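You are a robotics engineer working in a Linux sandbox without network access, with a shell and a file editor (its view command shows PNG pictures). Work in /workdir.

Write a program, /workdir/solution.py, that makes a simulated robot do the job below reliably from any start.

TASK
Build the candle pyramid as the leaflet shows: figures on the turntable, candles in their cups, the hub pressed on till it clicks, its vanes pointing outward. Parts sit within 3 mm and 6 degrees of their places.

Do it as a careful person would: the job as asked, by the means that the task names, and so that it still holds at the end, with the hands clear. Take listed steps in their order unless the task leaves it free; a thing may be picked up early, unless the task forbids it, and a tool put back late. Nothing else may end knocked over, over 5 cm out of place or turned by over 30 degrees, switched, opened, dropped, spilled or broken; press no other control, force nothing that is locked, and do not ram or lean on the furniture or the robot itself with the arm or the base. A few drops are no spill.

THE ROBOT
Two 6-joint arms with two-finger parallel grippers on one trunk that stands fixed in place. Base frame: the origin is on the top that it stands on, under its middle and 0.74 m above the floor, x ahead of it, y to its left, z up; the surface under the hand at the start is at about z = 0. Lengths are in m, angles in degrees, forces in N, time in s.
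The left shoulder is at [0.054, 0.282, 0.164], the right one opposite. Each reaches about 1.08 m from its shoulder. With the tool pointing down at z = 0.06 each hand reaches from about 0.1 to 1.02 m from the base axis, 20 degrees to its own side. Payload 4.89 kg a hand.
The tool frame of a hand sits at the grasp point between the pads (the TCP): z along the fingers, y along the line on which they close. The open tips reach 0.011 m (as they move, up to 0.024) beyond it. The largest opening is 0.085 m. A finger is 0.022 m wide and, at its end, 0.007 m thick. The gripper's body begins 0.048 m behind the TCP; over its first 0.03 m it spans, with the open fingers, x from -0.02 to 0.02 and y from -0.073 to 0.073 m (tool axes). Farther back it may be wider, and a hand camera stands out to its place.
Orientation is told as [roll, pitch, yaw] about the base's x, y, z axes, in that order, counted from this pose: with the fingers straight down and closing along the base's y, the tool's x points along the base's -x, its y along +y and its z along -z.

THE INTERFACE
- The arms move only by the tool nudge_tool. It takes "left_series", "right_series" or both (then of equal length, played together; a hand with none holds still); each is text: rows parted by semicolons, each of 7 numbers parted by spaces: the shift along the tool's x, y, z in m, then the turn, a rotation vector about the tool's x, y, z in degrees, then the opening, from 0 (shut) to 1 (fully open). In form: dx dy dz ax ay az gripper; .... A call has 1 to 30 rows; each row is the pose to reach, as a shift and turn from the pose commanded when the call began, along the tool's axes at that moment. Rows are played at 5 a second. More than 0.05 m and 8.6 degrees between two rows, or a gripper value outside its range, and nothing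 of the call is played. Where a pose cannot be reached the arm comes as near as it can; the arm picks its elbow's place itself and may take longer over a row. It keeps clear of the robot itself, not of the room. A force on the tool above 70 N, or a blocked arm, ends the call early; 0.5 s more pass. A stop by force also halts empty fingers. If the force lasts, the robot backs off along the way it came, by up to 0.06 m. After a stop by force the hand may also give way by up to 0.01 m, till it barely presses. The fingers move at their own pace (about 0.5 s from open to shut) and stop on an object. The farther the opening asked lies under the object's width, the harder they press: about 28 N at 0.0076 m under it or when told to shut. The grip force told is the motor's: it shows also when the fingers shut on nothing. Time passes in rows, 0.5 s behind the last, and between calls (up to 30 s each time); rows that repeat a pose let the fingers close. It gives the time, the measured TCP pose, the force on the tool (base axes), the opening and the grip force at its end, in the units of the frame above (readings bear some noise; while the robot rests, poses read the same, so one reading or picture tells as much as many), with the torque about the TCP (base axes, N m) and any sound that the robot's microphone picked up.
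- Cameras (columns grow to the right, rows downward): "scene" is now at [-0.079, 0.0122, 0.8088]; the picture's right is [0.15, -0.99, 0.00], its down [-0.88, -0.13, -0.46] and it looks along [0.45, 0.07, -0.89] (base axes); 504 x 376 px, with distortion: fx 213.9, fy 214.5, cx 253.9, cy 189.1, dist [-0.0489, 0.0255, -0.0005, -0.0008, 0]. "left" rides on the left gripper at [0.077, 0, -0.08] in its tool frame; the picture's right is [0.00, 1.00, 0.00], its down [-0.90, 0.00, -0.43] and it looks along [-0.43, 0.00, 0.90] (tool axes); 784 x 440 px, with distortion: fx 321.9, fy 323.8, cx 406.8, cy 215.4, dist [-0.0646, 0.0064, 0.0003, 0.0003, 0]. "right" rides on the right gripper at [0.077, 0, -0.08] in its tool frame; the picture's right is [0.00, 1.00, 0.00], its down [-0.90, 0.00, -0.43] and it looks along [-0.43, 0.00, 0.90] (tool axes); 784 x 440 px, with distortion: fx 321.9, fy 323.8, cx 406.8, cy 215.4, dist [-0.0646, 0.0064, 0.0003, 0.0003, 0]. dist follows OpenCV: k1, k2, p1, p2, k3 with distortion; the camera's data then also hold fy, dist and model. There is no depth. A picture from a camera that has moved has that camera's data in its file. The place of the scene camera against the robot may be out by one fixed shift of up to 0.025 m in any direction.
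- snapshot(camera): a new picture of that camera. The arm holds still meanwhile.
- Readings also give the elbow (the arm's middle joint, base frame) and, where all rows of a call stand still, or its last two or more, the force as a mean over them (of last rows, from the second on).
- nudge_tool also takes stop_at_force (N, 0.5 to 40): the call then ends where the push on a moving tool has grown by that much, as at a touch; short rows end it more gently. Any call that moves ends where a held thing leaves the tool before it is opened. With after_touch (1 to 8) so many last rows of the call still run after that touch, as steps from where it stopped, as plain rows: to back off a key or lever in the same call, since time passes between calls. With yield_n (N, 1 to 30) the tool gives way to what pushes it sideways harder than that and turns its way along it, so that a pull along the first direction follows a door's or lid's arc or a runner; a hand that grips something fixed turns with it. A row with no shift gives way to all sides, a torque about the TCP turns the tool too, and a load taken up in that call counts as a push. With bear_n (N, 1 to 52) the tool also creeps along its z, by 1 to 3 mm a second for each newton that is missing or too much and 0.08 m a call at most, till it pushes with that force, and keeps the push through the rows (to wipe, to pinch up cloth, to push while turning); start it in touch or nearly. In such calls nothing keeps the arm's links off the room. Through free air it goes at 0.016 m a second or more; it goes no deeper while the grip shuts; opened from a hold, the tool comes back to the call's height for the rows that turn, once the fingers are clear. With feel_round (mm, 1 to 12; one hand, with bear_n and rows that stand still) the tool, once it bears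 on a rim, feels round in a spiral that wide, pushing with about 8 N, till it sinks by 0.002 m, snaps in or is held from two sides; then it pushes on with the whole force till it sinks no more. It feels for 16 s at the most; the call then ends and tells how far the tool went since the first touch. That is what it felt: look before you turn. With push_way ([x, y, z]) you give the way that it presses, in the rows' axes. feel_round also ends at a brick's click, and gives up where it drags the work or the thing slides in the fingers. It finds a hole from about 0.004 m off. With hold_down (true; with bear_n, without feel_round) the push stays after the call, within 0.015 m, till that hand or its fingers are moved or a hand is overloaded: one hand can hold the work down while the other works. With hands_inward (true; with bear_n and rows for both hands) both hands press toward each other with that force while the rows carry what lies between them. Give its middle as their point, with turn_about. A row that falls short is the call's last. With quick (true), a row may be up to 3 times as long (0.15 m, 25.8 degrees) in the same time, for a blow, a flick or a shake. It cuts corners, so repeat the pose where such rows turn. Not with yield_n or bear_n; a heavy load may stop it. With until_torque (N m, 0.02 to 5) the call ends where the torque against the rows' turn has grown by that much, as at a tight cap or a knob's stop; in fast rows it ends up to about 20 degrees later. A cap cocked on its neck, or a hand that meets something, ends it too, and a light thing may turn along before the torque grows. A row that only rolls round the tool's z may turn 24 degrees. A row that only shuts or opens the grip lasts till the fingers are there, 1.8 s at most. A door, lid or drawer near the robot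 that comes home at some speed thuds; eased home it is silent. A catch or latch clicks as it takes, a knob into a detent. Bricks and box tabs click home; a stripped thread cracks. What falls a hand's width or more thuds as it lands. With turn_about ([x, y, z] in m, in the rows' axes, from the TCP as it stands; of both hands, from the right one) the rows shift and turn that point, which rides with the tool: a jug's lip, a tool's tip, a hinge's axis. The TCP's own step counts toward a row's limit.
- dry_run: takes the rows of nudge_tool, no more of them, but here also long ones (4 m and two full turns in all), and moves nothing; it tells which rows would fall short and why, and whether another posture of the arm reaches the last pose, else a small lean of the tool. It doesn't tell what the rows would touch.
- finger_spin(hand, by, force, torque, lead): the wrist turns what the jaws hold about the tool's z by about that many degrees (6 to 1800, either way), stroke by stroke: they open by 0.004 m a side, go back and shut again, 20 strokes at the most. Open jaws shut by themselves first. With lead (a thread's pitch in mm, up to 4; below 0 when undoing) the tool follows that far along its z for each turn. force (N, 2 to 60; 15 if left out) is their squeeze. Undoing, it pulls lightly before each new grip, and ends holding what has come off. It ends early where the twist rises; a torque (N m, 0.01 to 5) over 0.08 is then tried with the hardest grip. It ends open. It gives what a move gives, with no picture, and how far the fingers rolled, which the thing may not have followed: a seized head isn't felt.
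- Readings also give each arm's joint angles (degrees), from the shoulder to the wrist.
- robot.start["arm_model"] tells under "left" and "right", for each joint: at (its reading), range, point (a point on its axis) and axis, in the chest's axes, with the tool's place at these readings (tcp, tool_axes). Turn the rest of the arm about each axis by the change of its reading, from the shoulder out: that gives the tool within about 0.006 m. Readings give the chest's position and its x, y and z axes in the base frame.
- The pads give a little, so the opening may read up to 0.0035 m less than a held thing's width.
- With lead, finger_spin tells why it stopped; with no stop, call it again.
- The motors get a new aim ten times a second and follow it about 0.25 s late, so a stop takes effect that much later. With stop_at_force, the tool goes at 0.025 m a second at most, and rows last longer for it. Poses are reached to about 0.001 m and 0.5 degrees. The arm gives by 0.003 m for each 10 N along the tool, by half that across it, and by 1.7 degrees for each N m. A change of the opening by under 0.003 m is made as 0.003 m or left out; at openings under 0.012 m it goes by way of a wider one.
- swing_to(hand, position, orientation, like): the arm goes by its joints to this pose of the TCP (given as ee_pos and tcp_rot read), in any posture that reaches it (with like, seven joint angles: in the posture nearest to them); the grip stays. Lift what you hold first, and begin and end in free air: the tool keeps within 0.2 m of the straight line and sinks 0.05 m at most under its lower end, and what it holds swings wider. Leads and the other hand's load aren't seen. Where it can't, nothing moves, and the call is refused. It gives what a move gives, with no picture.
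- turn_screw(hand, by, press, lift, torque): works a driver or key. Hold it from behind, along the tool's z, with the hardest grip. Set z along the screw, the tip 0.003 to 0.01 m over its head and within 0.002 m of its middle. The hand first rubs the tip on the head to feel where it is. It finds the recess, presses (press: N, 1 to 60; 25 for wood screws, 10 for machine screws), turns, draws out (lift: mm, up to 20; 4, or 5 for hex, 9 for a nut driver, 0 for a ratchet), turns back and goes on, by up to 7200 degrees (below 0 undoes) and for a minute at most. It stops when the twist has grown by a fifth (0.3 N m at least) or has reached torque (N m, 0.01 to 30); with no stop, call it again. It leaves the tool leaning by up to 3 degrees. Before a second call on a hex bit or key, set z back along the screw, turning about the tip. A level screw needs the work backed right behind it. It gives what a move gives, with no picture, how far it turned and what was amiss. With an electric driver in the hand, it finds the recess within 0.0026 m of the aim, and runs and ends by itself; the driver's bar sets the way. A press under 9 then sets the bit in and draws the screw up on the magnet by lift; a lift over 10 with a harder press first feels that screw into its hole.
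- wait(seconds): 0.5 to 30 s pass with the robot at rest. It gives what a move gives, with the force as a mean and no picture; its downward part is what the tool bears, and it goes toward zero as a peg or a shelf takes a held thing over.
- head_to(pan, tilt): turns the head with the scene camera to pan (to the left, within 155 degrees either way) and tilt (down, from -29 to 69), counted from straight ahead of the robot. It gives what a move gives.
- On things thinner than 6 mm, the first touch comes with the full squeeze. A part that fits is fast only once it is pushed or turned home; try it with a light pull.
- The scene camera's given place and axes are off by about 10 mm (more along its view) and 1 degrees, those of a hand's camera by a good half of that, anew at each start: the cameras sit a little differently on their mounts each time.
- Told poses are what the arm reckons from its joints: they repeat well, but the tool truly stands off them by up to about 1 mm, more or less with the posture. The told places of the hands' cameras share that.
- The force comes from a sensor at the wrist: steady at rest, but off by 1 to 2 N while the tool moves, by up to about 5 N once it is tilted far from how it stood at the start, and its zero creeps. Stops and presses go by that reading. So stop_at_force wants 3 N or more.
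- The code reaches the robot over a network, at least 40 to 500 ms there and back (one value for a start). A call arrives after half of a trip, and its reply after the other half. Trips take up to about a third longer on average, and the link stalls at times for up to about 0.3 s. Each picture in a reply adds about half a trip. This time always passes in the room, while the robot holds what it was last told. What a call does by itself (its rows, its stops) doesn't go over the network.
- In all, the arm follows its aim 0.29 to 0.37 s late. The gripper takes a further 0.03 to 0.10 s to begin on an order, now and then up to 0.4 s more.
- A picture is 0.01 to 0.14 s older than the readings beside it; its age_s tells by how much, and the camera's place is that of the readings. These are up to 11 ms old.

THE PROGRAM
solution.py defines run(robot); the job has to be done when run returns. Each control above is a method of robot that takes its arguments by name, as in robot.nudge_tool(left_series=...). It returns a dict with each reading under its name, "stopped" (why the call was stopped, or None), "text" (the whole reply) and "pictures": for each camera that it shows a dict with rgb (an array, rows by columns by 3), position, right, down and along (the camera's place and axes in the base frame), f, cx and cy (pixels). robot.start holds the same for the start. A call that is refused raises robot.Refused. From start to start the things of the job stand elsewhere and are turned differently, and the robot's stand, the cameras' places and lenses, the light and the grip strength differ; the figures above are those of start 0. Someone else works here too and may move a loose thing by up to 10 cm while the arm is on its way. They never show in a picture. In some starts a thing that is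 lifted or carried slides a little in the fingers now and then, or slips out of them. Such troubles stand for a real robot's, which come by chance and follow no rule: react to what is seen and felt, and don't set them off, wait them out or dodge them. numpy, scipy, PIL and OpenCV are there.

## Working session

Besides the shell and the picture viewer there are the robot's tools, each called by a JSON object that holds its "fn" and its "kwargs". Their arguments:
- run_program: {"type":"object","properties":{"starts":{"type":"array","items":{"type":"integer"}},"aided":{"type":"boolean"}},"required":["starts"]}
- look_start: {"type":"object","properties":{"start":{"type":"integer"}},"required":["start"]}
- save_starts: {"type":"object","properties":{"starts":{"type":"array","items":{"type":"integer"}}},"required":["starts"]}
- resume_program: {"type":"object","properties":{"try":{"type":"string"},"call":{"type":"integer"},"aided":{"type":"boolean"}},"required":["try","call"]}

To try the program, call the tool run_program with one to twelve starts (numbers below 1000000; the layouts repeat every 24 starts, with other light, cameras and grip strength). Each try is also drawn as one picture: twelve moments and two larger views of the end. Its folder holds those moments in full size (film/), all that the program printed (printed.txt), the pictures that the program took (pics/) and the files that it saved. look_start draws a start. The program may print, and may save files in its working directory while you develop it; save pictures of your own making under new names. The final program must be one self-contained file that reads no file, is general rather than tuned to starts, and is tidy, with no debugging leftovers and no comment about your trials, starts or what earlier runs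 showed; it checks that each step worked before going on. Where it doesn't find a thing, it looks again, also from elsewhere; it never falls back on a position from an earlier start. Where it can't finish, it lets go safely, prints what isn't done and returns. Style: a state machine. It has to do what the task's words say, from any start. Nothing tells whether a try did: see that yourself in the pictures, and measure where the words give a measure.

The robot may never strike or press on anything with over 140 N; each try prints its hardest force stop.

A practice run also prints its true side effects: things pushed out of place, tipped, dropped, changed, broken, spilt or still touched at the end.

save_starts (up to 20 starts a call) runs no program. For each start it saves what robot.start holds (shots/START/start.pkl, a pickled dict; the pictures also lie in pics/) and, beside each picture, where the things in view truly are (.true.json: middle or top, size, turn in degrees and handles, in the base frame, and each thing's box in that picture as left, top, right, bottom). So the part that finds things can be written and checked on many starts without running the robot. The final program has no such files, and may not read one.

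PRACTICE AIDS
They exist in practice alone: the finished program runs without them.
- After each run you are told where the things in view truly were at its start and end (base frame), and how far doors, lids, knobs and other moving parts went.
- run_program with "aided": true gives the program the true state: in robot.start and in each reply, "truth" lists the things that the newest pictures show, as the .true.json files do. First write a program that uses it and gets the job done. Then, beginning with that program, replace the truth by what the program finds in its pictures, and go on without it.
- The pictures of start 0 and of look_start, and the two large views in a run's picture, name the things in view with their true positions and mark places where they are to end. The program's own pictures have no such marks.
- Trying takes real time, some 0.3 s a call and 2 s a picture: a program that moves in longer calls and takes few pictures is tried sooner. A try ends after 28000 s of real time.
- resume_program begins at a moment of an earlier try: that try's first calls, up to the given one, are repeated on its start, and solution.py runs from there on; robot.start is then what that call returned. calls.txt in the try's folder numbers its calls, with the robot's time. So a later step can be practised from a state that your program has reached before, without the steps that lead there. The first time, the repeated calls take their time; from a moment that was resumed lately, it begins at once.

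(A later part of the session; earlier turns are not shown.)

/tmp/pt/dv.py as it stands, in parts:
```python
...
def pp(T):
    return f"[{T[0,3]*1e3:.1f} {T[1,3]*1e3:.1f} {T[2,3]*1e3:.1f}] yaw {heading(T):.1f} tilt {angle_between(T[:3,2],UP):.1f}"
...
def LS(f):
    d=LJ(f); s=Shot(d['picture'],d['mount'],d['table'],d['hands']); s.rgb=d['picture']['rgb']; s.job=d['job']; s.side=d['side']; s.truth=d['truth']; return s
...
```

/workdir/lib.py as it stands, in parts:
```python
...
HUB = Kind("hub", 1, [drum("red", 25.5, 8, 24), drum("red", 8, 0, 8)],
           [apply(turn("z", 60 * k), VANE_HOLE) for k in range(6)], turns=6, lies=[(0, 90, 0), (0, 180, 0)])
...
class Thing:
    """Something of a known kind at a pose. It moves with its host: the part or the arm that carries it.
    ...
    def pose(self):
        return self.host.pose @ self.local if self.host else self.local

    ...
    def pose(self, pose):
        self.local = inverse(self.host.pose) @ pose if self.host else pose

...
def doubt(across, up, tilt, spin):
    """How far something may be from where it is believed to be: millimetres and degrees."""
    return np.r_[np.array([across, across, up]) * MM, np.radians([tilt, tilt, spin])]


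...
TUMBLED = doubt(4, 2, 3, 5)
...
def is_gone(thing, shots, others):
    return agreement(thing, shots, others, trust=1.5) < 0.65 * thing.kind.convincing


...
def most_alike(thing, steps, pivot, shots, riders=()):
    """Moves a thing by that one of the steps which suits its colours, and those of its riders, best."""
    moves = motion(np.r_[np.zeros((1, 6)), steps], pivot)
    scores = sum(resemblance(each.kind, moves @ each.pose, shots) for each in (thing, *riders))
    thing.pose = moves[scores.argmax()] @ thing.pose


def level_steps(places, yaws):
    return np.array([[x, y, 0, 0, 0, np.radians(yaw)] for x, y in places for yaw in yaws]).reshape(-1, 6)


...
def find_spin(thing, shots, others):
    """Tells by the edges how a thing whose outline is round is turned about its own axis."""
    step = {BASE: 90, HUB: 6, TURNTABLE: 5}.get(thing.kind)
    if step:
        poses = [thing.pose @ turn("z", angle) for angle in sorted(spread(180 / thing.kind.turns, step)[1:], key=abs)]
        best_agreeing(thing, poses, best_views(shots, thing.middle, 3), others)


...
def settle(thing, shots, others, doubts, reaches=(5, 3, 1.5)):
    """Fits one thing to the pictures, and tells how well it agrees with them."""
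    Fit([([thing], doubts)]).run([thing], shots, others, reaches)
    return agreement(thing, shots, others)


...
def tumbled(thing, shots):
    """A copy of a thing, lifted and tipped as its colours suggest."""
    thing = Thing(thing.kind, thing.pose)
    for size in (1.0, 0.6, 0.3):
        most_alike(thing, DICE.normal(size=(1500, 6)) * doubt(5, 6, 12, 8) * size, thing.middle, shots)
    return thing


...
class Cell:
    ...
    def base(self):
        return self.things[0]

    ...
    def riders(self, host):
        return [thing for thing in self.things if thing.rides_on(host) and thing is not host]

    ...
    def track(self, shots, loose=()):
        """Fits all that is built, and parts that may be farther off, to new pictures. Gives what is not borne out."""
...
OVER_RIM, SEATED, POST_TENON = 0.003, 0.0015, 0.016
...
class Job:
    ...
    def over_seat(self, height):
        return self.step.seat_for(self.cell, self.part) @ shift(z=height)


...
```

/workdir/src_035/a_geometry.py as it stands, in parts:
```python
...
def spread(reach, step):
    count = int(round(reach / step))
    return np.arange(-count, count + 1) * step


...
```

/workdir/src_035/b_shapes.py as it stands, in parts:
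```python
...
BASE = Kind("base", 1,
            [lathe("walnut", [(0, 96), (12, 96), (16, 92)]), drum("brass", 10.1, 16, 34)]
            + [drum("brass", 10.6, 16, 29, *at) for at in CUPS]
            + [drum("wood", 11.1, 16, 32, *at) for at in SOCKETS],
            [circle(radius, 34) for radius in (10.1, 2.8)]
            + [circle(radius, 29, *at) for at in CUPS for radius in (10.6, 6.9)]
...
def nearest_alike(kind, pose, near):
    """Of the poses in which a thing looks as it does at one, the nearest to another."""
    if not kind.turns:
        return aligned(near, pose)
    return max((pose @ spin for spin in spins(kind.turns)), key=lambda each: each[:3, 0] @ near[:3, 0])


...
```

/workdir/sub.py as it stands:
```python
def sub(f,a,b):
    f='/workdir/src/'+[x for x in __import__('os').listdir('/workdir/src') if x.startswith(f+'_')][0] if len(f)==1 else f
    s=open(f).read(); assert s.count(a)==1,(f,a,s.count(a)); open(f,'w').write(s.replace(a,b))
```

```bash
cd /workdir; cat sub.py; cat > e.py <<'EOF'
from sub import sub
sub('g', """            for found in search(BASE, shots, self.area, []):
                base.pose = nearest_alike(BASE, found.pose, base.pose)
""", """            for reach, angle in ((0.1, 30), (0.01, 6)):
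                steps = level_steps(itertools.product(spread(reach, reach / 10), repeat=2), spread(angle, angle / 6))
                most_alike(base, steps, base.middle, shots, self.riders(base))
""")
sub('g', """        gone = self.track(shots, strays) + [thing""", """        for thing in strays:
            if is_gone(thing, shots, self.things):
                find_cocked(thing, shots, self.things)
        gone = self.track(shots, strays) + [thing""")
sub('c', """def search(kind, shots""", '''def find_cocked(thing, shots, others):
    """Moves a thing to where it sits askew nearby, if the pictures bear that out."""
    trial, others = thing, [other for other in others if other is not thing]
    for _ in range(2):
        trial = tumbled(trial, shots)
        settle(trial, shots, others, doubt(4, 4, 8, 5), (9, 6, 4, 3))
        find_spin(trial, shots, others)
    if settle(trial, shots, others, TUMBLED) > thing.kind.convincing:
        thing.pose = trial.pose


def search(kind, shots''')
EOF
python3 e.py; ./build.sh; cat src/a_geometry.py src/b_shapes.py src/e_arm.py src/f_room.py; cat harness.py scen.py; cat scen.off drop.off; cat dev.sh build.sh
```

```text
def sub(f,a,b):
    f='/workdir/src/'+[x for x in __import__('os').listdir('/workdir/src') if x.startswith(f+'_')][0] if len(f)==1 else f
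    s=open(f).read(); assert s.count(a)==1,(f,a,s.count(a)); open(f,'w').write(s.replace(a,b))
"""Builds the candle pyramid in the order of its leaflet.

The hand cameras are calibrated on the base's sockets. Parts are found by fitting
their outlines to the pictures. One hand carries a part while the other watches it
from the side; the part is lined up in both views, lowered by touch and checked.
Lengths are in metres unless a table says millimetres; poses are 4 x 4 matrices.
"""
import bisect
import collections
import copy
import enum
import functools
import itertools

import cv2
import numpy as np
from scipy.spatial import ConvexHull, cKDTree
from scipy.spatial.transform import Rotation

MM = 0.001
UP = np.array([0.0, 0.0, 1.0])
DICE = np.random.default_rng(0)


# ---------------------------------------------------------------- poses

def shift(x=0.0, y=0.0, z=0.0):
    pose = np.eye(4)
    pose[:3, 3] = x, y, z
    return pose


def turn(axis, degrees):
    pose = np.eye(4)
    i, j = {"x": (1, 2), "y": (2, 0), "z": (0, 1)}[axis]
    c, s = np.cos(np.radians(degrees)), np.sin(np.radians(degrees))
    pose[i, i], pose[i, j], pose[j, i], pose[j, j] = c, -s, s, c
    return pose


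def inverse(pose):
    return np.linalg.inv(pose)


def apply(pose, points):
    """Points (n, 3) carried by one pose or by a stack of poses."""
    return points @ np.swapaxes(pose[..., :3, :3], -1, -2) + pose[..., None, :3, 3]


def point(pose, local):
    return pose[:3, :3] @ local + pose[:3, 3]


def length(vectors):
    return np.sqrt(np.einsum("...i,...i", vectors, vectors))


def unit(vectors):
    return vectors / (length(vectors)[..., None] + 1e-12)


def motion(step, pivot):
    """The motion(s) that turn about a pivot by step[3:] (radians) and shift by step[:3]."""
    step = np.asarray(step, float)
    rotation = Rotation.from_rotvec(step[..., 3:]).as_matrix()
    result = np.zeros(step.shape[:-1] + (4, 4))
    result[..., :3, :3] = rotation
    result[..., :3, 3] = step[..., :3] + pivot - rotation @ pivot
    result[..., 3, 3] = 1.0
    return result


def difference(start, end, local=np.zeros(3)):
    """The step that takes a point of one pose, and its axes, to the other pose."""
    rotation = Rotation.from_matrix(end[:3, :3] @ start[:3, :3].T).as_rotvec()
    return np.r_[point(end, local) - point(start, local), rotation]


def line(start, end, shares):
    """Poses at these shares of the straight way between two poses."""
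    return motion(np.outer(shares, difference(start, end)), start[:3, 3]) @ start


def angle_between(a, b):
    return np.degrees(np.arccos(np.clip(np.sum(unit(a) * unit(b), -1), -1.0, 1.0)))


def heading(pose):
    return np.degrees(np.arctan2(pose[1, 0], pose[0, 0]))


def aligned(pose, goal):
    """The goal's place and z axis, reached from a pose by the least turn."""
    axis = unit(np.cross(pose[:3, 2], goal[:3, 2]))
    swing = axis * np.radians(angle_between(pose[:3, 2], goal[:3, 2]))
    return motion(np.r_[goal[:3, 3] - pose[:3, 3], swing], pose[:3, 3]) @ pose


def spread(reach, step):
    count = int(round(reach / step))
    return np.arange(-count, count + 1) * step


TOOL_DOWN = np.diag([-1.0, 1.0, -1.0, 1.0])
CAMERA_IN_TOOL = shift(0.077, 0.0, -0.08) @ turn("y", -25.5) @ turn("z", 90)


def tool_pose(place, yaw=0.0, pitch=0.0):
    return shift(*place) @ turn("z", yaw) @ turn("y", pitch) @ TOOL_DOWN


def viewing_pose(target, distance, yaw, pitch):
    """The tool pose whose camera has the target in its middle."""
    pose = tool_pose(target, yaw, pitch)
    pose[:3, 3] -= pose[:3, :3] @ point(CAMERA_IN_TOOL, UP * distance)
    return pose


def shifted(pose, way, *distances):
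    return [shift(*way * distance) @ pose for distance in distances]


def backed_off(pose, *distances):
    return shifted(pose, -pose[:3, 2], *distances)


def raised(pose, *heights):
    return shifted(pose, UP, *heights)


def spins(count):
    return [turn("z", 360 * k / count) for k in range(count)]



# ---------------------------------------------------------------- shapes of the parts

def thinned(points, spacing):
    """The first of the points in each cell of a grid."""
    cells = np.floor(points[:, :3] / spacing) @ [1.0, 1e4, 1e8]
    return points[np.unique(cells, return_index=True)[1]]


class Solid:
    """A convex piece of one colour, given by its corners in millimetres."""

    def __init__(self, colour, corners):
        hull = ConvexHull(np.array(corners, float) * MM)
        self.colour = colour
        self.corners = hull.points[hull.vertices]
        self.planes = np.unique(hull.equations.round(6), axis=0)
        self.low, self.high = self.corners.min(0), self.corners.max(0)
        self.middle = (self.low + self.high) / 2
        self.area, self.faces = hull.area, hull.points[hull.simplices]

    def skin(self):
        """Points all over the surface."""
        spacing = np.clip(np.sqrt(self.area) / 14, 0.005, 0.018)
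        count = int(length(self.high - self.low) / spacing) + 2
        shares = np.array([(i, j, count - i - j) for i in range(count + 1) for j in range(count + 1 - i)]) / count
        return thinned(np.r_[self.corners, (shares @ self.faces).reshape(-1, 3)], spacing)

    def distance(self, points):
        result = length(np.maximum(np.abs(points - self.middle) - (self.high - self.low) / 2, 0.0))
        if len(self.planes) > 6:
            near = result < 0.03
            result[near] = np.maximum(result[near], (points[near] @ self.planes[:, :3].T + self.planes[:, 3]).max(1))
        return result

    def crossing(self, origins, rays):
        """How far along each ray it enters the solid; infinite where it misses."""
        depth = origins @ self.planes[:, :3].T + self.planes[:, 3] + 0.15 * MM
        rate = rays @ self.planes[:, :3].T + 1e-12
        enter = np.where(rate < 0, -depth / rate, 0.0).max(1)
        leave = np.where(rate > 0, -depth / rate, np.inf).min(1)
        return np.where((0 < enter) & (enter < leave), enter, np.inf)


def circle(radius, z, x=0.0, y=0.0):
    count = int(np.clip(2 * radius, 16, 64))
    angles = np.arange(count) * 2 * np.pi / count
    radius *= 1 + (np.pi / count) ** 2 / 4
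    return np.c_[x + radius * np.cos(angles), y + radius * np.sin(angles), np.full(count, z)]


def lathe(colour, profile, x=0.0, y=0.0):
    """A turned solid from (height, radius) pairs."""
    return Solid(colour, np.concatenate([circle(radius, z, x, y) for z, radius in profile]))


def drum(colour, radius, low, high, x=0.0, y=0.0):
    return lathe(colour, [(low, radius), (high, radius)], x, y)


def ball(colour, radius, centre, low, high):
    angles = np.linspace(*np.arcsin((np.array([low, high]) - centre) / radius), 8)
    return lathe(colour, zip(centre + radius * np.sin(angles), radius * np.cos(angles)))


def brick(colour, *ranges):
    return Solid(colour, list(itertools.product(*ranges)))


class Kind:
    """What a thing looks like. Its first solid is the one that is looked for first.

    rims are edges on its flat faces, anticlockwise as seen from outside. turns tells in how many
    ways it looks the same about its z axis (0: round). stands are the ways in which it is laid
    out and lies those in which it may come to rest after a fall: (roll, pitch, millimetres up).
    """

    def __init__(self, name, count, solids, rims=(), turns=0, stands=((0, 0, 0),), lies=(), convincing=0.58):
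        self.name, self.count, self.solids, self.turns, self.convincing = name, count, solids, turns, convincing
        self.rims = [np.array(rim) * MM for rim in rims]
        self.corners = np.concatenate([solid.corners for solid in solids])
        self.middle = (self.corners.min(0) + self.corners.max(0)) / 2
        self.radius = length(self.corners - self.middle).max()
        self.stands, self.lies = ([self.resting(*way) for way in ways] for ways in (stands, lies))

    def skin(self):
        return np.concatenate([solid.skin() for solid in self.solids])

    def resting(self, roll, pitch, height):
        pose = turn("y", pitch) @ turn("x", roll)
        return shift(z=height * MM - apply(pose, self.corners)[:, 2].min()) @ pose


CUPS = [(x, y) for x in (55.15, -55.15) for y in (55.15, -55.15)]
SOCKETS = [(72.0, 0.0), (-72.0, 0.0)]
PEGS = [(0.0, -33.0), (0.0, 33.0)]
VANE_HOLE = np.array([[3.6, 3.6, 0], [-3.6, 3.6, 0], [-3.6, -3.6, 0], [3.6, -3.6, 0]]) + [17.5, 0, 24]
BLADE = np.array([[x, side * y, z] for x, y in ((32, 7.6), (91, 19.3), (98, 16.1), (101.7, 9.9))
                  for side in (-1, 1) for z in (-1, 1)])

BASE = Kind("base", 1,
            [lathe("walnut", [(0, 96), (12, 96), (16, 92)]), drum("brass", 10.1, 16, 34)]
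            + [drum("brass", 10.6, 16, 29, *at) for at in CUPS]
            + [drum("wood", 11.1, 16, 32, *at) for at in SOCKETS],
            [circle(radius, 34) for radius in (10.1, 2.8)]
            + [circle(radius, 29, *at) for at in CUPS for radius in (10.6, 6.9)]
            + [circle(radius, 32, *at) for at in SOCKETS for radius in (11.1, 4.8)], turns=2)
TURNTABLE = Kind("turntable", 1,
                 [drum("white", 51.7, 21.5, 27.5), lathe("wood", [(27.5, 6.9), (111, 6.9), (117, 3)]),
                  lathe("steel", [(0, 2), (2, 3), (21.5, 3)]), lathe("steel", [(117, 3), (195, 3), (200, 1.2)])]
                 + [lathe("wood", [(27.5, 2.4), (36.5, 2.4), (38, 1.4)], *at) for at in PEGS],
                 turns=2, stands=[(0, 0, 8), (0, 0, 0), (0, 23.4, 0)], lies=[(0, 106.5, 0)])
SNOWMAN = Kind("snowman", 1,
               [lathe("black", [(35.5, 5.9), (45, 6.45)]), drum("black", 9.4, 34, 35.5), drum("red", 8.75, 18.6, 22),
                ball("snow", 12.5, 9.1, 0, 21), ball("snow", 9.05, 27, 22, 34.5)],
               turns=1, lies=[(0, 98, 0), (0, 180, 0)], convincing=0.5)
NOSE = np.linspace((9.5, 0, 27), (12.5, 0, 27), 4) * MM
FIR = Kind("fir", 1,
           [lathe("green", [(13, 14.3), (15.1, 14.3), (27, 6.7)]), lathe("green", [(27, 11.4), (29, 11.4), (40, 4.9)]),
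            lathe("green", [(40, 8.4), (42, 8.4), (56, 0.8)]), drum("wood", 8.9, 0, 13)],
           lies=[(0, 102, 0)])
POST = Kind("post", 2,
            [lathe("wood", [(42, 7), (85, 8), (128, 7)]), drum("wood", 7.9, 16, 30), drum("wood", 7.9, 140, 154),
             lathe("wood", [(30, 7), (36, 8.1), (42, 7)]), lathe("wood", [(128, 7), (134, 8.1), (140, 7)]),
             lathe("wood", [(0.3, 4), (1.8, 4.8), (16, 4.8)]), lathe("wood", [(154, 4.8), (168.2, 4.8), (170, 3.8)])],
            stands=[(0, 0, 8)], lies=[(0, 90, 0)])
CROSSBAR = Kind("crossbar", 1,
                [brick("walnut", (-72, 72), (-9, 9), (0, 12))] + [drum("walnut", 12.7, 0, 12, x) for x in (-72, 0, 72)],
                [circle(radius, 12, x) for x, radius in ((-72, 5.1), (0, 3.3), (72, 5.1))],
                turns=2, lies=[(90, 0, 0)])
CANDLE = Kind("candle", 4, [lathe("red", [(0, 5.3), (2.5, 6.8), (66, 6.8), (72, 2)])],
              stands=[(0, 0, 8)], lies=[(0, 90, 0)])
HUB = Kind("hub", 1, [drum("red", 25.5, 8, 24), drum("red", 8, 0, 8)],
           [apply(turn("z", 60 * k), VANE_HOLE) for k in range(6)], turns=6, lies=[(0, 90, 0), (0, 180, 0)])
VANE = Kind("vane", 6,
            [Solid("pale wood", apply(turn("x", 31.4), BLADE) + [0, 0, 18]),
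             brick("wood", (-4, 42), (-4, 4), (12, 24)), brick("wood", (-3.3, 3.3), (-3.3, 3.3), (0, 12))],
            turns=1, stands=[(-3.5, 16, 0)], lies=[(-38, 17, 0), (-34, 8, 0), (-86, -7, 0), (148, 0, 0)])
BLOCK = Kind("block", 1, [brick("wood", (-40, 40), (-40, 40), (0, 26))], turns=4, convincing=0.5)
LONG_RACK = Kind("long rack", 6, [brick("wood", (-23.5, 23.5), (-28, 28), (0, 24))], turns=2)
VANE_RACK = Kind("vane rack", 6, [brick("wood", (-31.5, 31.5), (-30, 30), (0, 20.5))], turns=2)
LEAFLET = Kind("leaflet", 1, [Solid("white", [(x, y, z) for x, z in ((0, 0), (4, 0), (150, 262), (147, 264))
                                              for y in (-211, 211)])], turns=1, convincing=0.3)
PROP = Kind("leaflet's prop", 1, [Solid("white", [(x, y, z) for x, z in ((0, 0), (195, 0), (115, 200))
                                                  for y in (-211, 211)])])
MAST = Kind("mast", 1,
            [drum("black", 56, 0, 42), brick("black", (-38, 38), (-38, 38), (42, 89)),
             brick("black", (-130, 72), (-27, 27), (89, 108)), drum("black", 105, 720, 880, -125),
             Solid("black", np.r_[circle(24, 108, -3), circle(35, 730, -150)])])
PALM = Kind("palm", 2, [brick("black", (back, front), (-y, y), (low, high)) for back, front, y, low, high in (
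    (-20, 20, 70, -80, -48), (-34, 34, 44, -100, -78), (-55, -30, 18, -125, -82),
    (62, 102, 20, -120, -78), (30, 80, 20, -130, -96))] + [drum("black", 41, -260, -100)])


def finger_tip(width):
    """How far the finger tips stand beyond the grasp point at an opening, both in millimetres."""
    return np.sqrt(57.15 ** 2 - (width / 2 - 5) ** 2) - 33


@functools.lru_cache(None)
def hand_kinds(width):
    """The pads, the finger links and the palm in the tool frame, opened by whole millimetres."""
    half, tip = width / 2, finger_tip(width)
    pads = [(11, half, half + 7.5, tip - 5, tip), (11, half, half + 14, tip - 37, tip - 5)]
    links = [(17, half + 1, half + 32, tip - 54, tip - 37), (19.5, min(half + 3, 12), min(half + 52, 73), -80, tip - 54)]
    return [Kind("fingers", 2, [brick("black", (-x, x), (side * near, side * far), (low, high))
                                for x, near, far, low, high in bricks for side in (-1, 1)])
            for bricks in (pads, links)] + [PALM]


def nearest_alike(kind, pose, near):
    """Of the poses in which a thing looks as it does at one, the nearest to another."""
    if not kind.turns:
        return aligned(near, pose)
    return max((pose @ spin for spin in spins(kind.turns)), key=lambda each: each[:3, 0] @ near[:3, 0])


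class Thing:
    """Something of a known kind at a pose. It moves with its host: the part or the arm that carries it.

    Once it is built in, rest is how it sits on its host when nothing pushes it.
    """

    def __init__(self, kind, pose):
        self.kind, self.local = kind, pose
        self.host = self.rest = None

    @property
    def pose(self):
        return self.host.pose @ self.local if self.host else self.local

    @pose.setter
    def pose(self, pose):
        self.local = inverse(self.host.pose) @ pose if self.host else pose

    def attach(self, host):
        self.host, self.pose = host, self.pose

    def rides_on(self, other):
        return self is other or isinstance(self.host, Thing) and self.host.rides_on(other)

    @property
    def middle(self):
        return point(self.pose, self.kind.middle)

    @property
    def frame(self):
        """The axes in which its doubt is told."""
        return shift(*self.pose[:3, 3]) @ turn("z", heading(self.pose))


# ---------------------------------------------------------------- arms
< truncated lines 351-474 >
...maximum(0.0, TIGHT + 2 * MM - self.link_gaps(arm.aim[None]))

    def heights(self, points):
        """How far points are above the floor or a slab."""
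        result = points[:, 2] - self.floor
        for solid, into in self.slabs:
            if result.min() < solid.high[2] + AMPLE:
                over = solid.distance(apply(into, points) * [1, 1, 0]) < BARE
                result[over] = np.minimum(result[over], points[over, 2] - solid.high[2])
        return result

    def wall_gaps(self, points):
        """How far points are from the walls ahead and to the left, and from the things on the bench to the right."""
        past_bench = np.maximum(points[..., 1] - self.next_bench, points[..., 2] - TALLEST_THING)
        return np.minimum((self.corner - points[..., :2]).min(-1), past_bench)

    def link_gaps(self, poses):
        """How far each link is from things and walls, and the hand and the wrist from their own arm."""
        links = self.linkage.capsules(self.linkage.joints(poses)[0])
        hand = apply(poses, thinned(np.concatenate([kind.corners for kind in hand_kinds(85)]), 0.02))
        wrist = np.stack([end for link in links[5:] for end in link[:2]], 1)
        gaps = []
        for a, b, radius in links[1:]:
            gaps.append((capsule_distance(self.coarse[:, :3], a, b, radius + 0.01) - self.coarse[:, 3]).min(1))
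            gaps.append(np.minimum(self.wall_gaps(a), self.wall_gaps(b)) - radius)
        for a, b, radius in links[:4]:
            gaps.append(capsule_distance(hand, a, b, radius + SELF_MARGIN).min(1))
            gaps.append(capsule_distance(wrist, a, b, radius + SELF_MARGIN).min(1) - links[5][2])
        gaps.append(wrist[..., 2].min(1) - links[5][2] - self.floor)
        return np.array(gaps)

    def arm_gaps(self, poses):
        """The smallest gap of the links at each pose; below 0 where it is out of reach."""
        result, reachable = np.full(len(poses), -1.0), self.linkage.joints(poses)[1]
        result[reachable] = (self.link_gaps(poses[reachable]) + self.allowance).min(0)
        return result

    def gap(self, kind, pose):
        """How far a body is from everything else."""
        near = self.beads[length(self.beads[:, :3] - point(pose, kind.middle)) - self.beads[:, 3] < kind.radius + AMPLE]
        corners = apply(pose, kind.corners)
        gaps = [AMPLE, self.heights(corners).min(), self.wall_gaps(corners).min()]
        if len(near):
            local = (near[:, :3] - pose[:3, 3]) @ pose[:3, :3]
            gaps += [(solid.distance(local) - near[:, 3]).min() for solid in kind.solids]
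        return min(gaps)

    def clearance(self, poses, bodies, least):
        """The smallest gap of the arm and its bodies (kind, pose in the tool, weight); gives up under least."""
        result = min(AMPLE, self.arm_gaps(np.array(poses)).min())
        for pose, (kind, local, weight) in itertools.product(poses, bodies):
            if result < least:
                break
            result = min(result, weight * self.gap(kind, pose @ local))
        return result

    def strain(self, poses, width):
        """How awkward it is to work at these poses, where the hand may come closer than the arm: 0 to infinite."""
        bodies = [(kind, np.eye(4), weight) for kind, weight in zip(hand_kinds(round(width / MM)), (6, 2, 2))]
        gap = self.clearance(poses, bodies, TIGHT)
        return AMPLE / gap - 1 if gap >= TIGHT else np.inf

    def is_clear(self, poses, bodies, least):
        return all(self.clearance(some, bodies, least) >= least for some in (poses[::-4], poses))

    def ways_out(self, pose, bodies):
        """Chains of poses that lead into free air: straight up or back, and then ever more at random."""
        least = max(min(ENOUGH, self.clearance([pose], bodies, 0.0)) - 0.004, 0.0005)
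        chains = [[pose]]
        for way in (UP, -pose[:3, 2]):
            for near, far in itertools.pairwise(shifted(pose, way, 0.0, 0.05, 0.11, 0.18, 0.26, 0.36)):
                if not self.is_clear(straight(near, far, 0.025), bodies, least):
                    break
                chains.append([pose, far])
        while True:
            yield chains
            chain = chains[DICE.integers(len(chains), size=2).max()]
            onward = shifted(chain[-1], unit(DICE.normal(0.5 * UP)), 0.08)
            if self.is_clear(straight(chain[-1], *onward, 0.01), bodies, min(least, 2 * TIGHT)):
                chains.append(chain + onward)

    def swing(self, start, end, pace):
        """The poses on the way on which all joints turn evenly."""
        first, last = self.linkage.joints(np.array([start, end]))[0]
        shares = np.linspace(0.0, 1.0, 60)
        counts = rows_needed(self.linkage.poses(first + np.outer(shares, last - first)), pace)
        shares = np.interp(np.linspace(0.0, counts[-1], int(counts[-1]) + 2)[1:], counts, shares)
        return self.linkage.poses(first + np.outer(shares, last - first))

    def routes(self, start, end, bodies, pace):
        """Clear ways from one pose to another: a way out, a swing, and a way in. Narrow ones are gone slowly."""
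        def rows(chain, step):
            step = step if self.is_clear(chain, bodies, ENOUGH) else 0.01
            return [row for near, far in itertools.pairwise(chain) for row in (*straight(near, far, step), far)]

        for count, outs, ins in zip(range(200), self.ways_out(start, bodies), self.ways_out(end, bodies)):
            pairs = list(itertools.product(outs, ins))
            pairs.sort(key=lambda pair: sum(length((chain[-1] - chain[0])[:3, 3]) for chain in pair))
            if count:
                pairs = [pairs[DICE.integers(len(pairs), size=3).max()]]
            for least, step in ((ENOUGH, pace / 2 if count else pace), (TIGHT, 0.01))[:1 + (count > 60)]:
                for out, into in pairs:
                    if self.is_clear(self.swing(out[-1], into[-1], min(0.02, step)), bodies, least):
                        yield [*rows(out, step), *self.swing(out[-1], into[-1], step), into[-1],
                               *rows(into[::-1], step)]


"""dev wrapper: logs, pickles shots and the job's state"""
import pickle,io,time,glob,os,sys,traceback,json
import numpy as np
np.set_printoptions(suppress=True)
def pp(T):
    return f"[{T[0,3]*1e3:.1f} {T[1,3]*1e3:.1f} {T[2,3]*1e3:.1f}] yaw {np.degrees(np.arctan2(T[1,0],T[0,0])):.1f} tilt {np.degrees(np.arccos(np.clip(T[2,2],-1,1))):.1f}"
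def kinds(G): return {v.name:v for v in G.values() if isinstance(v,G['Kind'])}
def dumps(obj,G):
    K=kinds(G); HK={id(k):(w,i) for w in range(86) for i,k in enumerate(G['hand_kinds'](w))}
    class P(pickle.Pickler):
        def persistent_id(s,o):
            if isinstance(o,G['Kind']): return ('hand',)+HK[id(o)] if id(o) in HK else ('kind',o.name)
            if isinstance(o,Proxy): return ('robot',)
            if isinstance(o,G['State']): return ('state',o.name)
            if isinstance(o,type) and G.get(o.__name__) is o and o.__module__==G['Kind'].__module__: return ('class',o.__name__)
    b=io.BytesIO(); P(b).dump(obj); return b.getvalue()
def load(f,G,robot=None):
    K=kinds(G)
    class U(pickle.Unpickler):
        def persistent_load(s,p):
            return {'hand':lambda:G['hand_kinds'](p[1])[p[2]],'kind':lambda:K[p[1]],'robot':lambda:robot,'state':lambda:G['State'][p[1]],'class':lambda:G[p[1]]}[p[0]]()
    return U(open(f,'rb')).load()
class Proxy:
    def __init__(s,r,log): s.r=r; s.start=r.start; s.Refused=r.Refused; s.n=0; s.log=log; s.truth=None
    def __getattr__(s,name):
        def call(**kw):
            t=time.time(); r=getattr(s.r,name)(**kw); s.n+=1; s.last=r
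            if name=='nudge_tool':
                side='left' if 'left_series' in kw else 'right'
                extra={k:v for k,v in r.items() if not k.startswith(('left_','right_','chest','head','left j','right j','stopped in')) and k not in('t','text','stopped','pictures','truth')}
                s.log(f"    #{s.n} {side[0]} {kw[side+'_series'].count(';')+1}r",{k:v for k,v in kw.items() if 'series' not in k} or '',f"t{r['t']}",r[side+'_ee_pos'],'F',r[side+'_contact_force'],'w',r[side+'_grip_width'],(r['stopped'] or '')[:110],extra or '',f'({time.time()-t:.1f}s)')
            if name=='dry_run' and 'short' in r['text']: s.log(f'    #{s.n} dry',r['text'][:200])
            return r
        return call
def upgrade(job,G):
    for s,n in zip(job.steps,G['leaflet_steps']()):
        s.__dict__.update({k:v for k,v in n.__dict__.items() if k!='part'})
        if s.part: s.part.rest=s.rest
    if job.grasp and not hasattr(job.grasp,'uses'): job.grasp.uses=0
    if job.grasp and not hasattr(job.grasp,'pick'): job.grasp.pick=job.grasp.tool; job.grasp.stopover=None
    if not hasattr(job,'rim'): job.rim=job.step and job.step.depth
def drive(robot,G,resume=None,stop=None):
    f=open('log.txt','w'); t0=time.time()
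    def log(*a): print(*a,file=f,flush=True)
    P=Proxy(robot,log); G['print']=lambda *a:(log('PRINT',*a),print(*a)); G['_log']=log
    if resume: job=load(resume,G,P); P.n=int(os.path.basename(resume).split('_')[1])
    else: job=G['Job'](P)
    upgrade(job,G)
    os.makedirs('d',exist_ok=True)
    look=G['Cell'].look
    def look2(cell,arm):
        aim=arm.aim; s=look(cell,arm); s.n=P.n
        open(f'shot_{P.n:04d}.pkl','wb').write(dumps(dict(picture=P.last['pictures'][arm.side],mount=arm.mount,table=arm.table,hands=s.hands,job=job,side=arm.side,truth=P.last.get('truth')),G))
        log(f'    #{P.n} look {arm.side[0]}',pp(arm.pose),'off aim',np.round((arm.pose-aim)[:3,3]*1e3,1)); return s
    G['Cell'].look=look2
    agree=G['agreement']
    def agree2(thing,shots,others,**k):
        a=agree(thing,shots,others,**k); who=[sys._getframe(i).f_code.co_name for i in (1,2,3)]
        if not {'search','calibrate','best_agreeing','find_spin'}&set(who) and not (k and a>0.6): log(f'      agree {thing.kind.name} {a:.2f}',pp(thing.pose))
        return a
    G['agreement']=agree2
    measure=G['Job'].measure
    def measure2(job,*a,**k):
        old=job.part.local; measure(job,*a,**k); seat=job.step.seat_for(job.cell,job.part); d=G['difference'](seat,job.part.pose); h=G['difference'](old,job.part.local)
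        log('      off seat',np.round(d[:3]*1e3,2),np.round(np.degrees(d[3:]),1),'change',np.round(h[:3]*1e3,1),np.round(np.degrees(h[3:]),1)); return seat
    G['Job'].measure=measure2
    if os.path.exists('/workdir/drop.txt'):
        chance=eval(open('/workdir/drop.txt').read()); rng=np.random.default_rng(int(abs(sum(robot.start['pictures']['left']['rgb'][:9,:9].ravel().tolist()))) if robot.start.get('pictures',{}).get('left') else chance.get('seed',0))
        play=G['Arm'].play; dropped=set()
        def play2(arm,poses,**o):
            if job.state.name=='CARRY' and job.cell.load(arm) and job.step not in dropped and rng.random()<chance.get(job.part.kind.name,0):
                dropped.add(job.step); poses=list(poses); play(arm,poses[:1+int(rng.random()*chance.get('far',0.8)*len(poses))])
                log('FORCED DROP',job.part.kind.name,pp(job.part.pose))
                for arm.opening in (min(0.085,arm.width+0.012),0.0): play(arm,[arm.aim]*3)
                arm.reply['stopped']='forced drop'; return False
            return play(arm,poses,**o)
        G['Arm'].play=play2
    examine=G['Cell'].examine
    def examine2(cell,thing):
        r=examine(cell,thing); log('EXAMINED',thing.kind.name,pp(thing.pose),'->',[(pp(t.pose),np.round(G['Rotation'].from_matrix(t.pose[:3,:3]).as_euler('xyz',degrees=True))) for t in r]); return r
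    G['Cell'].examine=examine2
    grip=G['Job'].grip; eul=lambda T:np.round(G['Rotation'].from_matrix(T[:3,:3]).as_euler('xyz',degrees=True))
    def grip2(job):
        g=job.grasp; log('GRASP',g.arm.side,f'cost {g.cost:.1f} w {g.width}','pick',pp(job.part.pose@g.pick),'stopover',g.stopover is not None and (g.stopover[:2,3].round(2),eul(g.stopover))); return grip(job)
    G['Job'].grip=grip2
    for arm in job.cell.arms: arm.reply={k:v for k,v in arm.reply.items() if k not in('pictures','arm_model')}
    try:
        while job.state.name!='DONE':
            open(f'job_{P.n:04d}_{job.state.name}.pkl','wb').write(dumps(job,G))
            log(f'{job.state.name} #{P.n} {job.step.kind.name if job.step else ""} real {time.time()-t0:.0f} cpu {time.process_time():.0f}')
            if stop and stop(job): break
            if os.path.exists('/workdir/scen.txt'):
                import scen
                if scen.step(job,G,P,log): break
            job.advance()
    except Exception:
        log(traceback.format_exc()); print(traceback.format_exc()[-900:])
    print('done',sum(bool(s.part) for s in job.steps),'calls',P.n,f'real {time.time()-t0:.0f} cpu {time.process_time():.0f}')
import numpy as np,os
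S={}
def step(job,G,P,log):
    c=job.cell
    if job.state.name=='CHOOSE' and not S:
        cfg=eval(open('/workdir/scen.txt').read()); b=c.base.pose[:2,3]
        kind=G[min(cfg['kinds'].items(),key=lambda e:np.hypot(*(b-e[0])))[1]]
        S.update(rng=np.random.default_rng(int(b[0]*1e6)),cfg=cfg,drag=False); log('SCEN',kind.name,os.getcwd())
        job.steps=[G['Step'](kind,G['BASE'],(0,0,200 if kind.name in('vane','hub') else 60),10)]
        world=G['Thing'](G['BASE'],np.eye(4))
        for t in c.all(kind)[1:]: t.attach(world)
    if not S: return
    rng=S['rng']
    if job.state.name=='APPROACH' and S['drag']:
        S['drag']=False; job.state=G['State'].SWEEP; c.park_both(); log('FORCED DRAG')
    if job.state.name=='CARRY':
        log('RECOVERED after',job.setbacks[job.step]); print('recovered',job.step.kind.name,job.setbacks[job.step])
        if P.n>S['cfg']['calls']-100: return True
        arm=job.arm; job.setbacks.clear(); c.park(c.other(arm))
        def goals():
            for _ in range(300):
                at=c.base.pose[:2,3]+rng.uniform(.1,.2)*G['unit'](rng.normal(size=2))
                if at[0]>.15: yield job.tool_for(G['shift'](*at,rng.uniform(.1,.22))@G['turn']('z',rng.uniform(0,360))@G['turn']('y',rng.uniform(-10,10)))
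        c.travel(arm,goals()); log('FORCED DROP',job.part.pose[:3,3].round(3))
        arm.open_to(arm.width+.012); job.state=G['State'].RECOVER; S['drag']=rng.random()<S['cfg']['drag']
    return P.n>S['cfg']['calls']
{'calls': 520, 'drag': 0.6, 'kinds': {(0.379, -0.029): 'VANE', (0.253, -0.05): 'VANE', (0.226, -0.012): 'VANE', (0.204, -0.082): 'VANE', (0.266, -0.006): 'FIR', (0.379, 0.008): 'CANDLE', (0.275, 0.085): 'SNOWMAN', (0.281, 0.045): 'POST'}}{'turntable':.15,'snowman':.2,'fir':.15,'post':.08,'crossbar':.12,'candle':.05,'hub':.15,'vane':.1,'far':1.0}
#!/bin/bash
# dev.sh [resume-pickle] [stop-expression]
cd /workdir; ./build.sh; ./build.sh solution.py
R=None; [ -n "$1" ] && R="'/workdir/$1'"
cat >> solution.py <<F


def run(robot):
    import sys; sys.path.insert(0,'/workdir')
    import harness; harness.drive(robot,globals(),$R,lambda job:${2:-False})
F
#!/bin/bash
cd /workdir
cat src/[a-z]_*.py > ${1:-lib.py}
```

```bash
cd /workdir; cat > e.py <<'EOF'
from sub import sub
sub('/workdir/scen.py', """    if job.state.name=='CHOOSE' and not S:
        cfg=eval(open('/workdir/scen.txt').read()); b=c.base.pose[:2,3]
""", """    if job.state.name=='CHOOSE' and not S:
        cfg=eval(open('/workdir/scen.txt').read()); b=c.base.pose[:2,3]
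        if min(np.hypot(*(b-e)) for e in cfg['kinds'])>0.008: return
""")
EOF
python3 e.py; echo "{'calls': 700, 'drag': 0.0, 'kinds': {(0.379, -0.029): 'VANE', (0.253, -0.05): 'VANE', (0.226, -0.012): 'VANE', (0.204, -0.082): 'VANE'}}" > scen.txt; ./dev.sh; export OMP_NUM_THREADS=1; cat > t2.py <<'EOF'
from dv import *
R='runs/037_start155/'
def shots(a,b): return [LS(f) for f in sorted(glob.glob(R+'shot_*.pkl')) if a<int(f[-8:-4])<=b]
S=shots(409,429); j=S[-1].job; c=j.cell
h=Thing(HUB,j.over_seat(SEATED)); c.things.append(h); print(is_gone(h,S,c.things)); find_cocked(h,S,c.things); print(pp(h.pose),is_gone(h,S,c.things))
EOF
python3 t2.py
```

```text
True
[337.6 36.2 212.7] yaw -143.7 tilt 32.0 False
```

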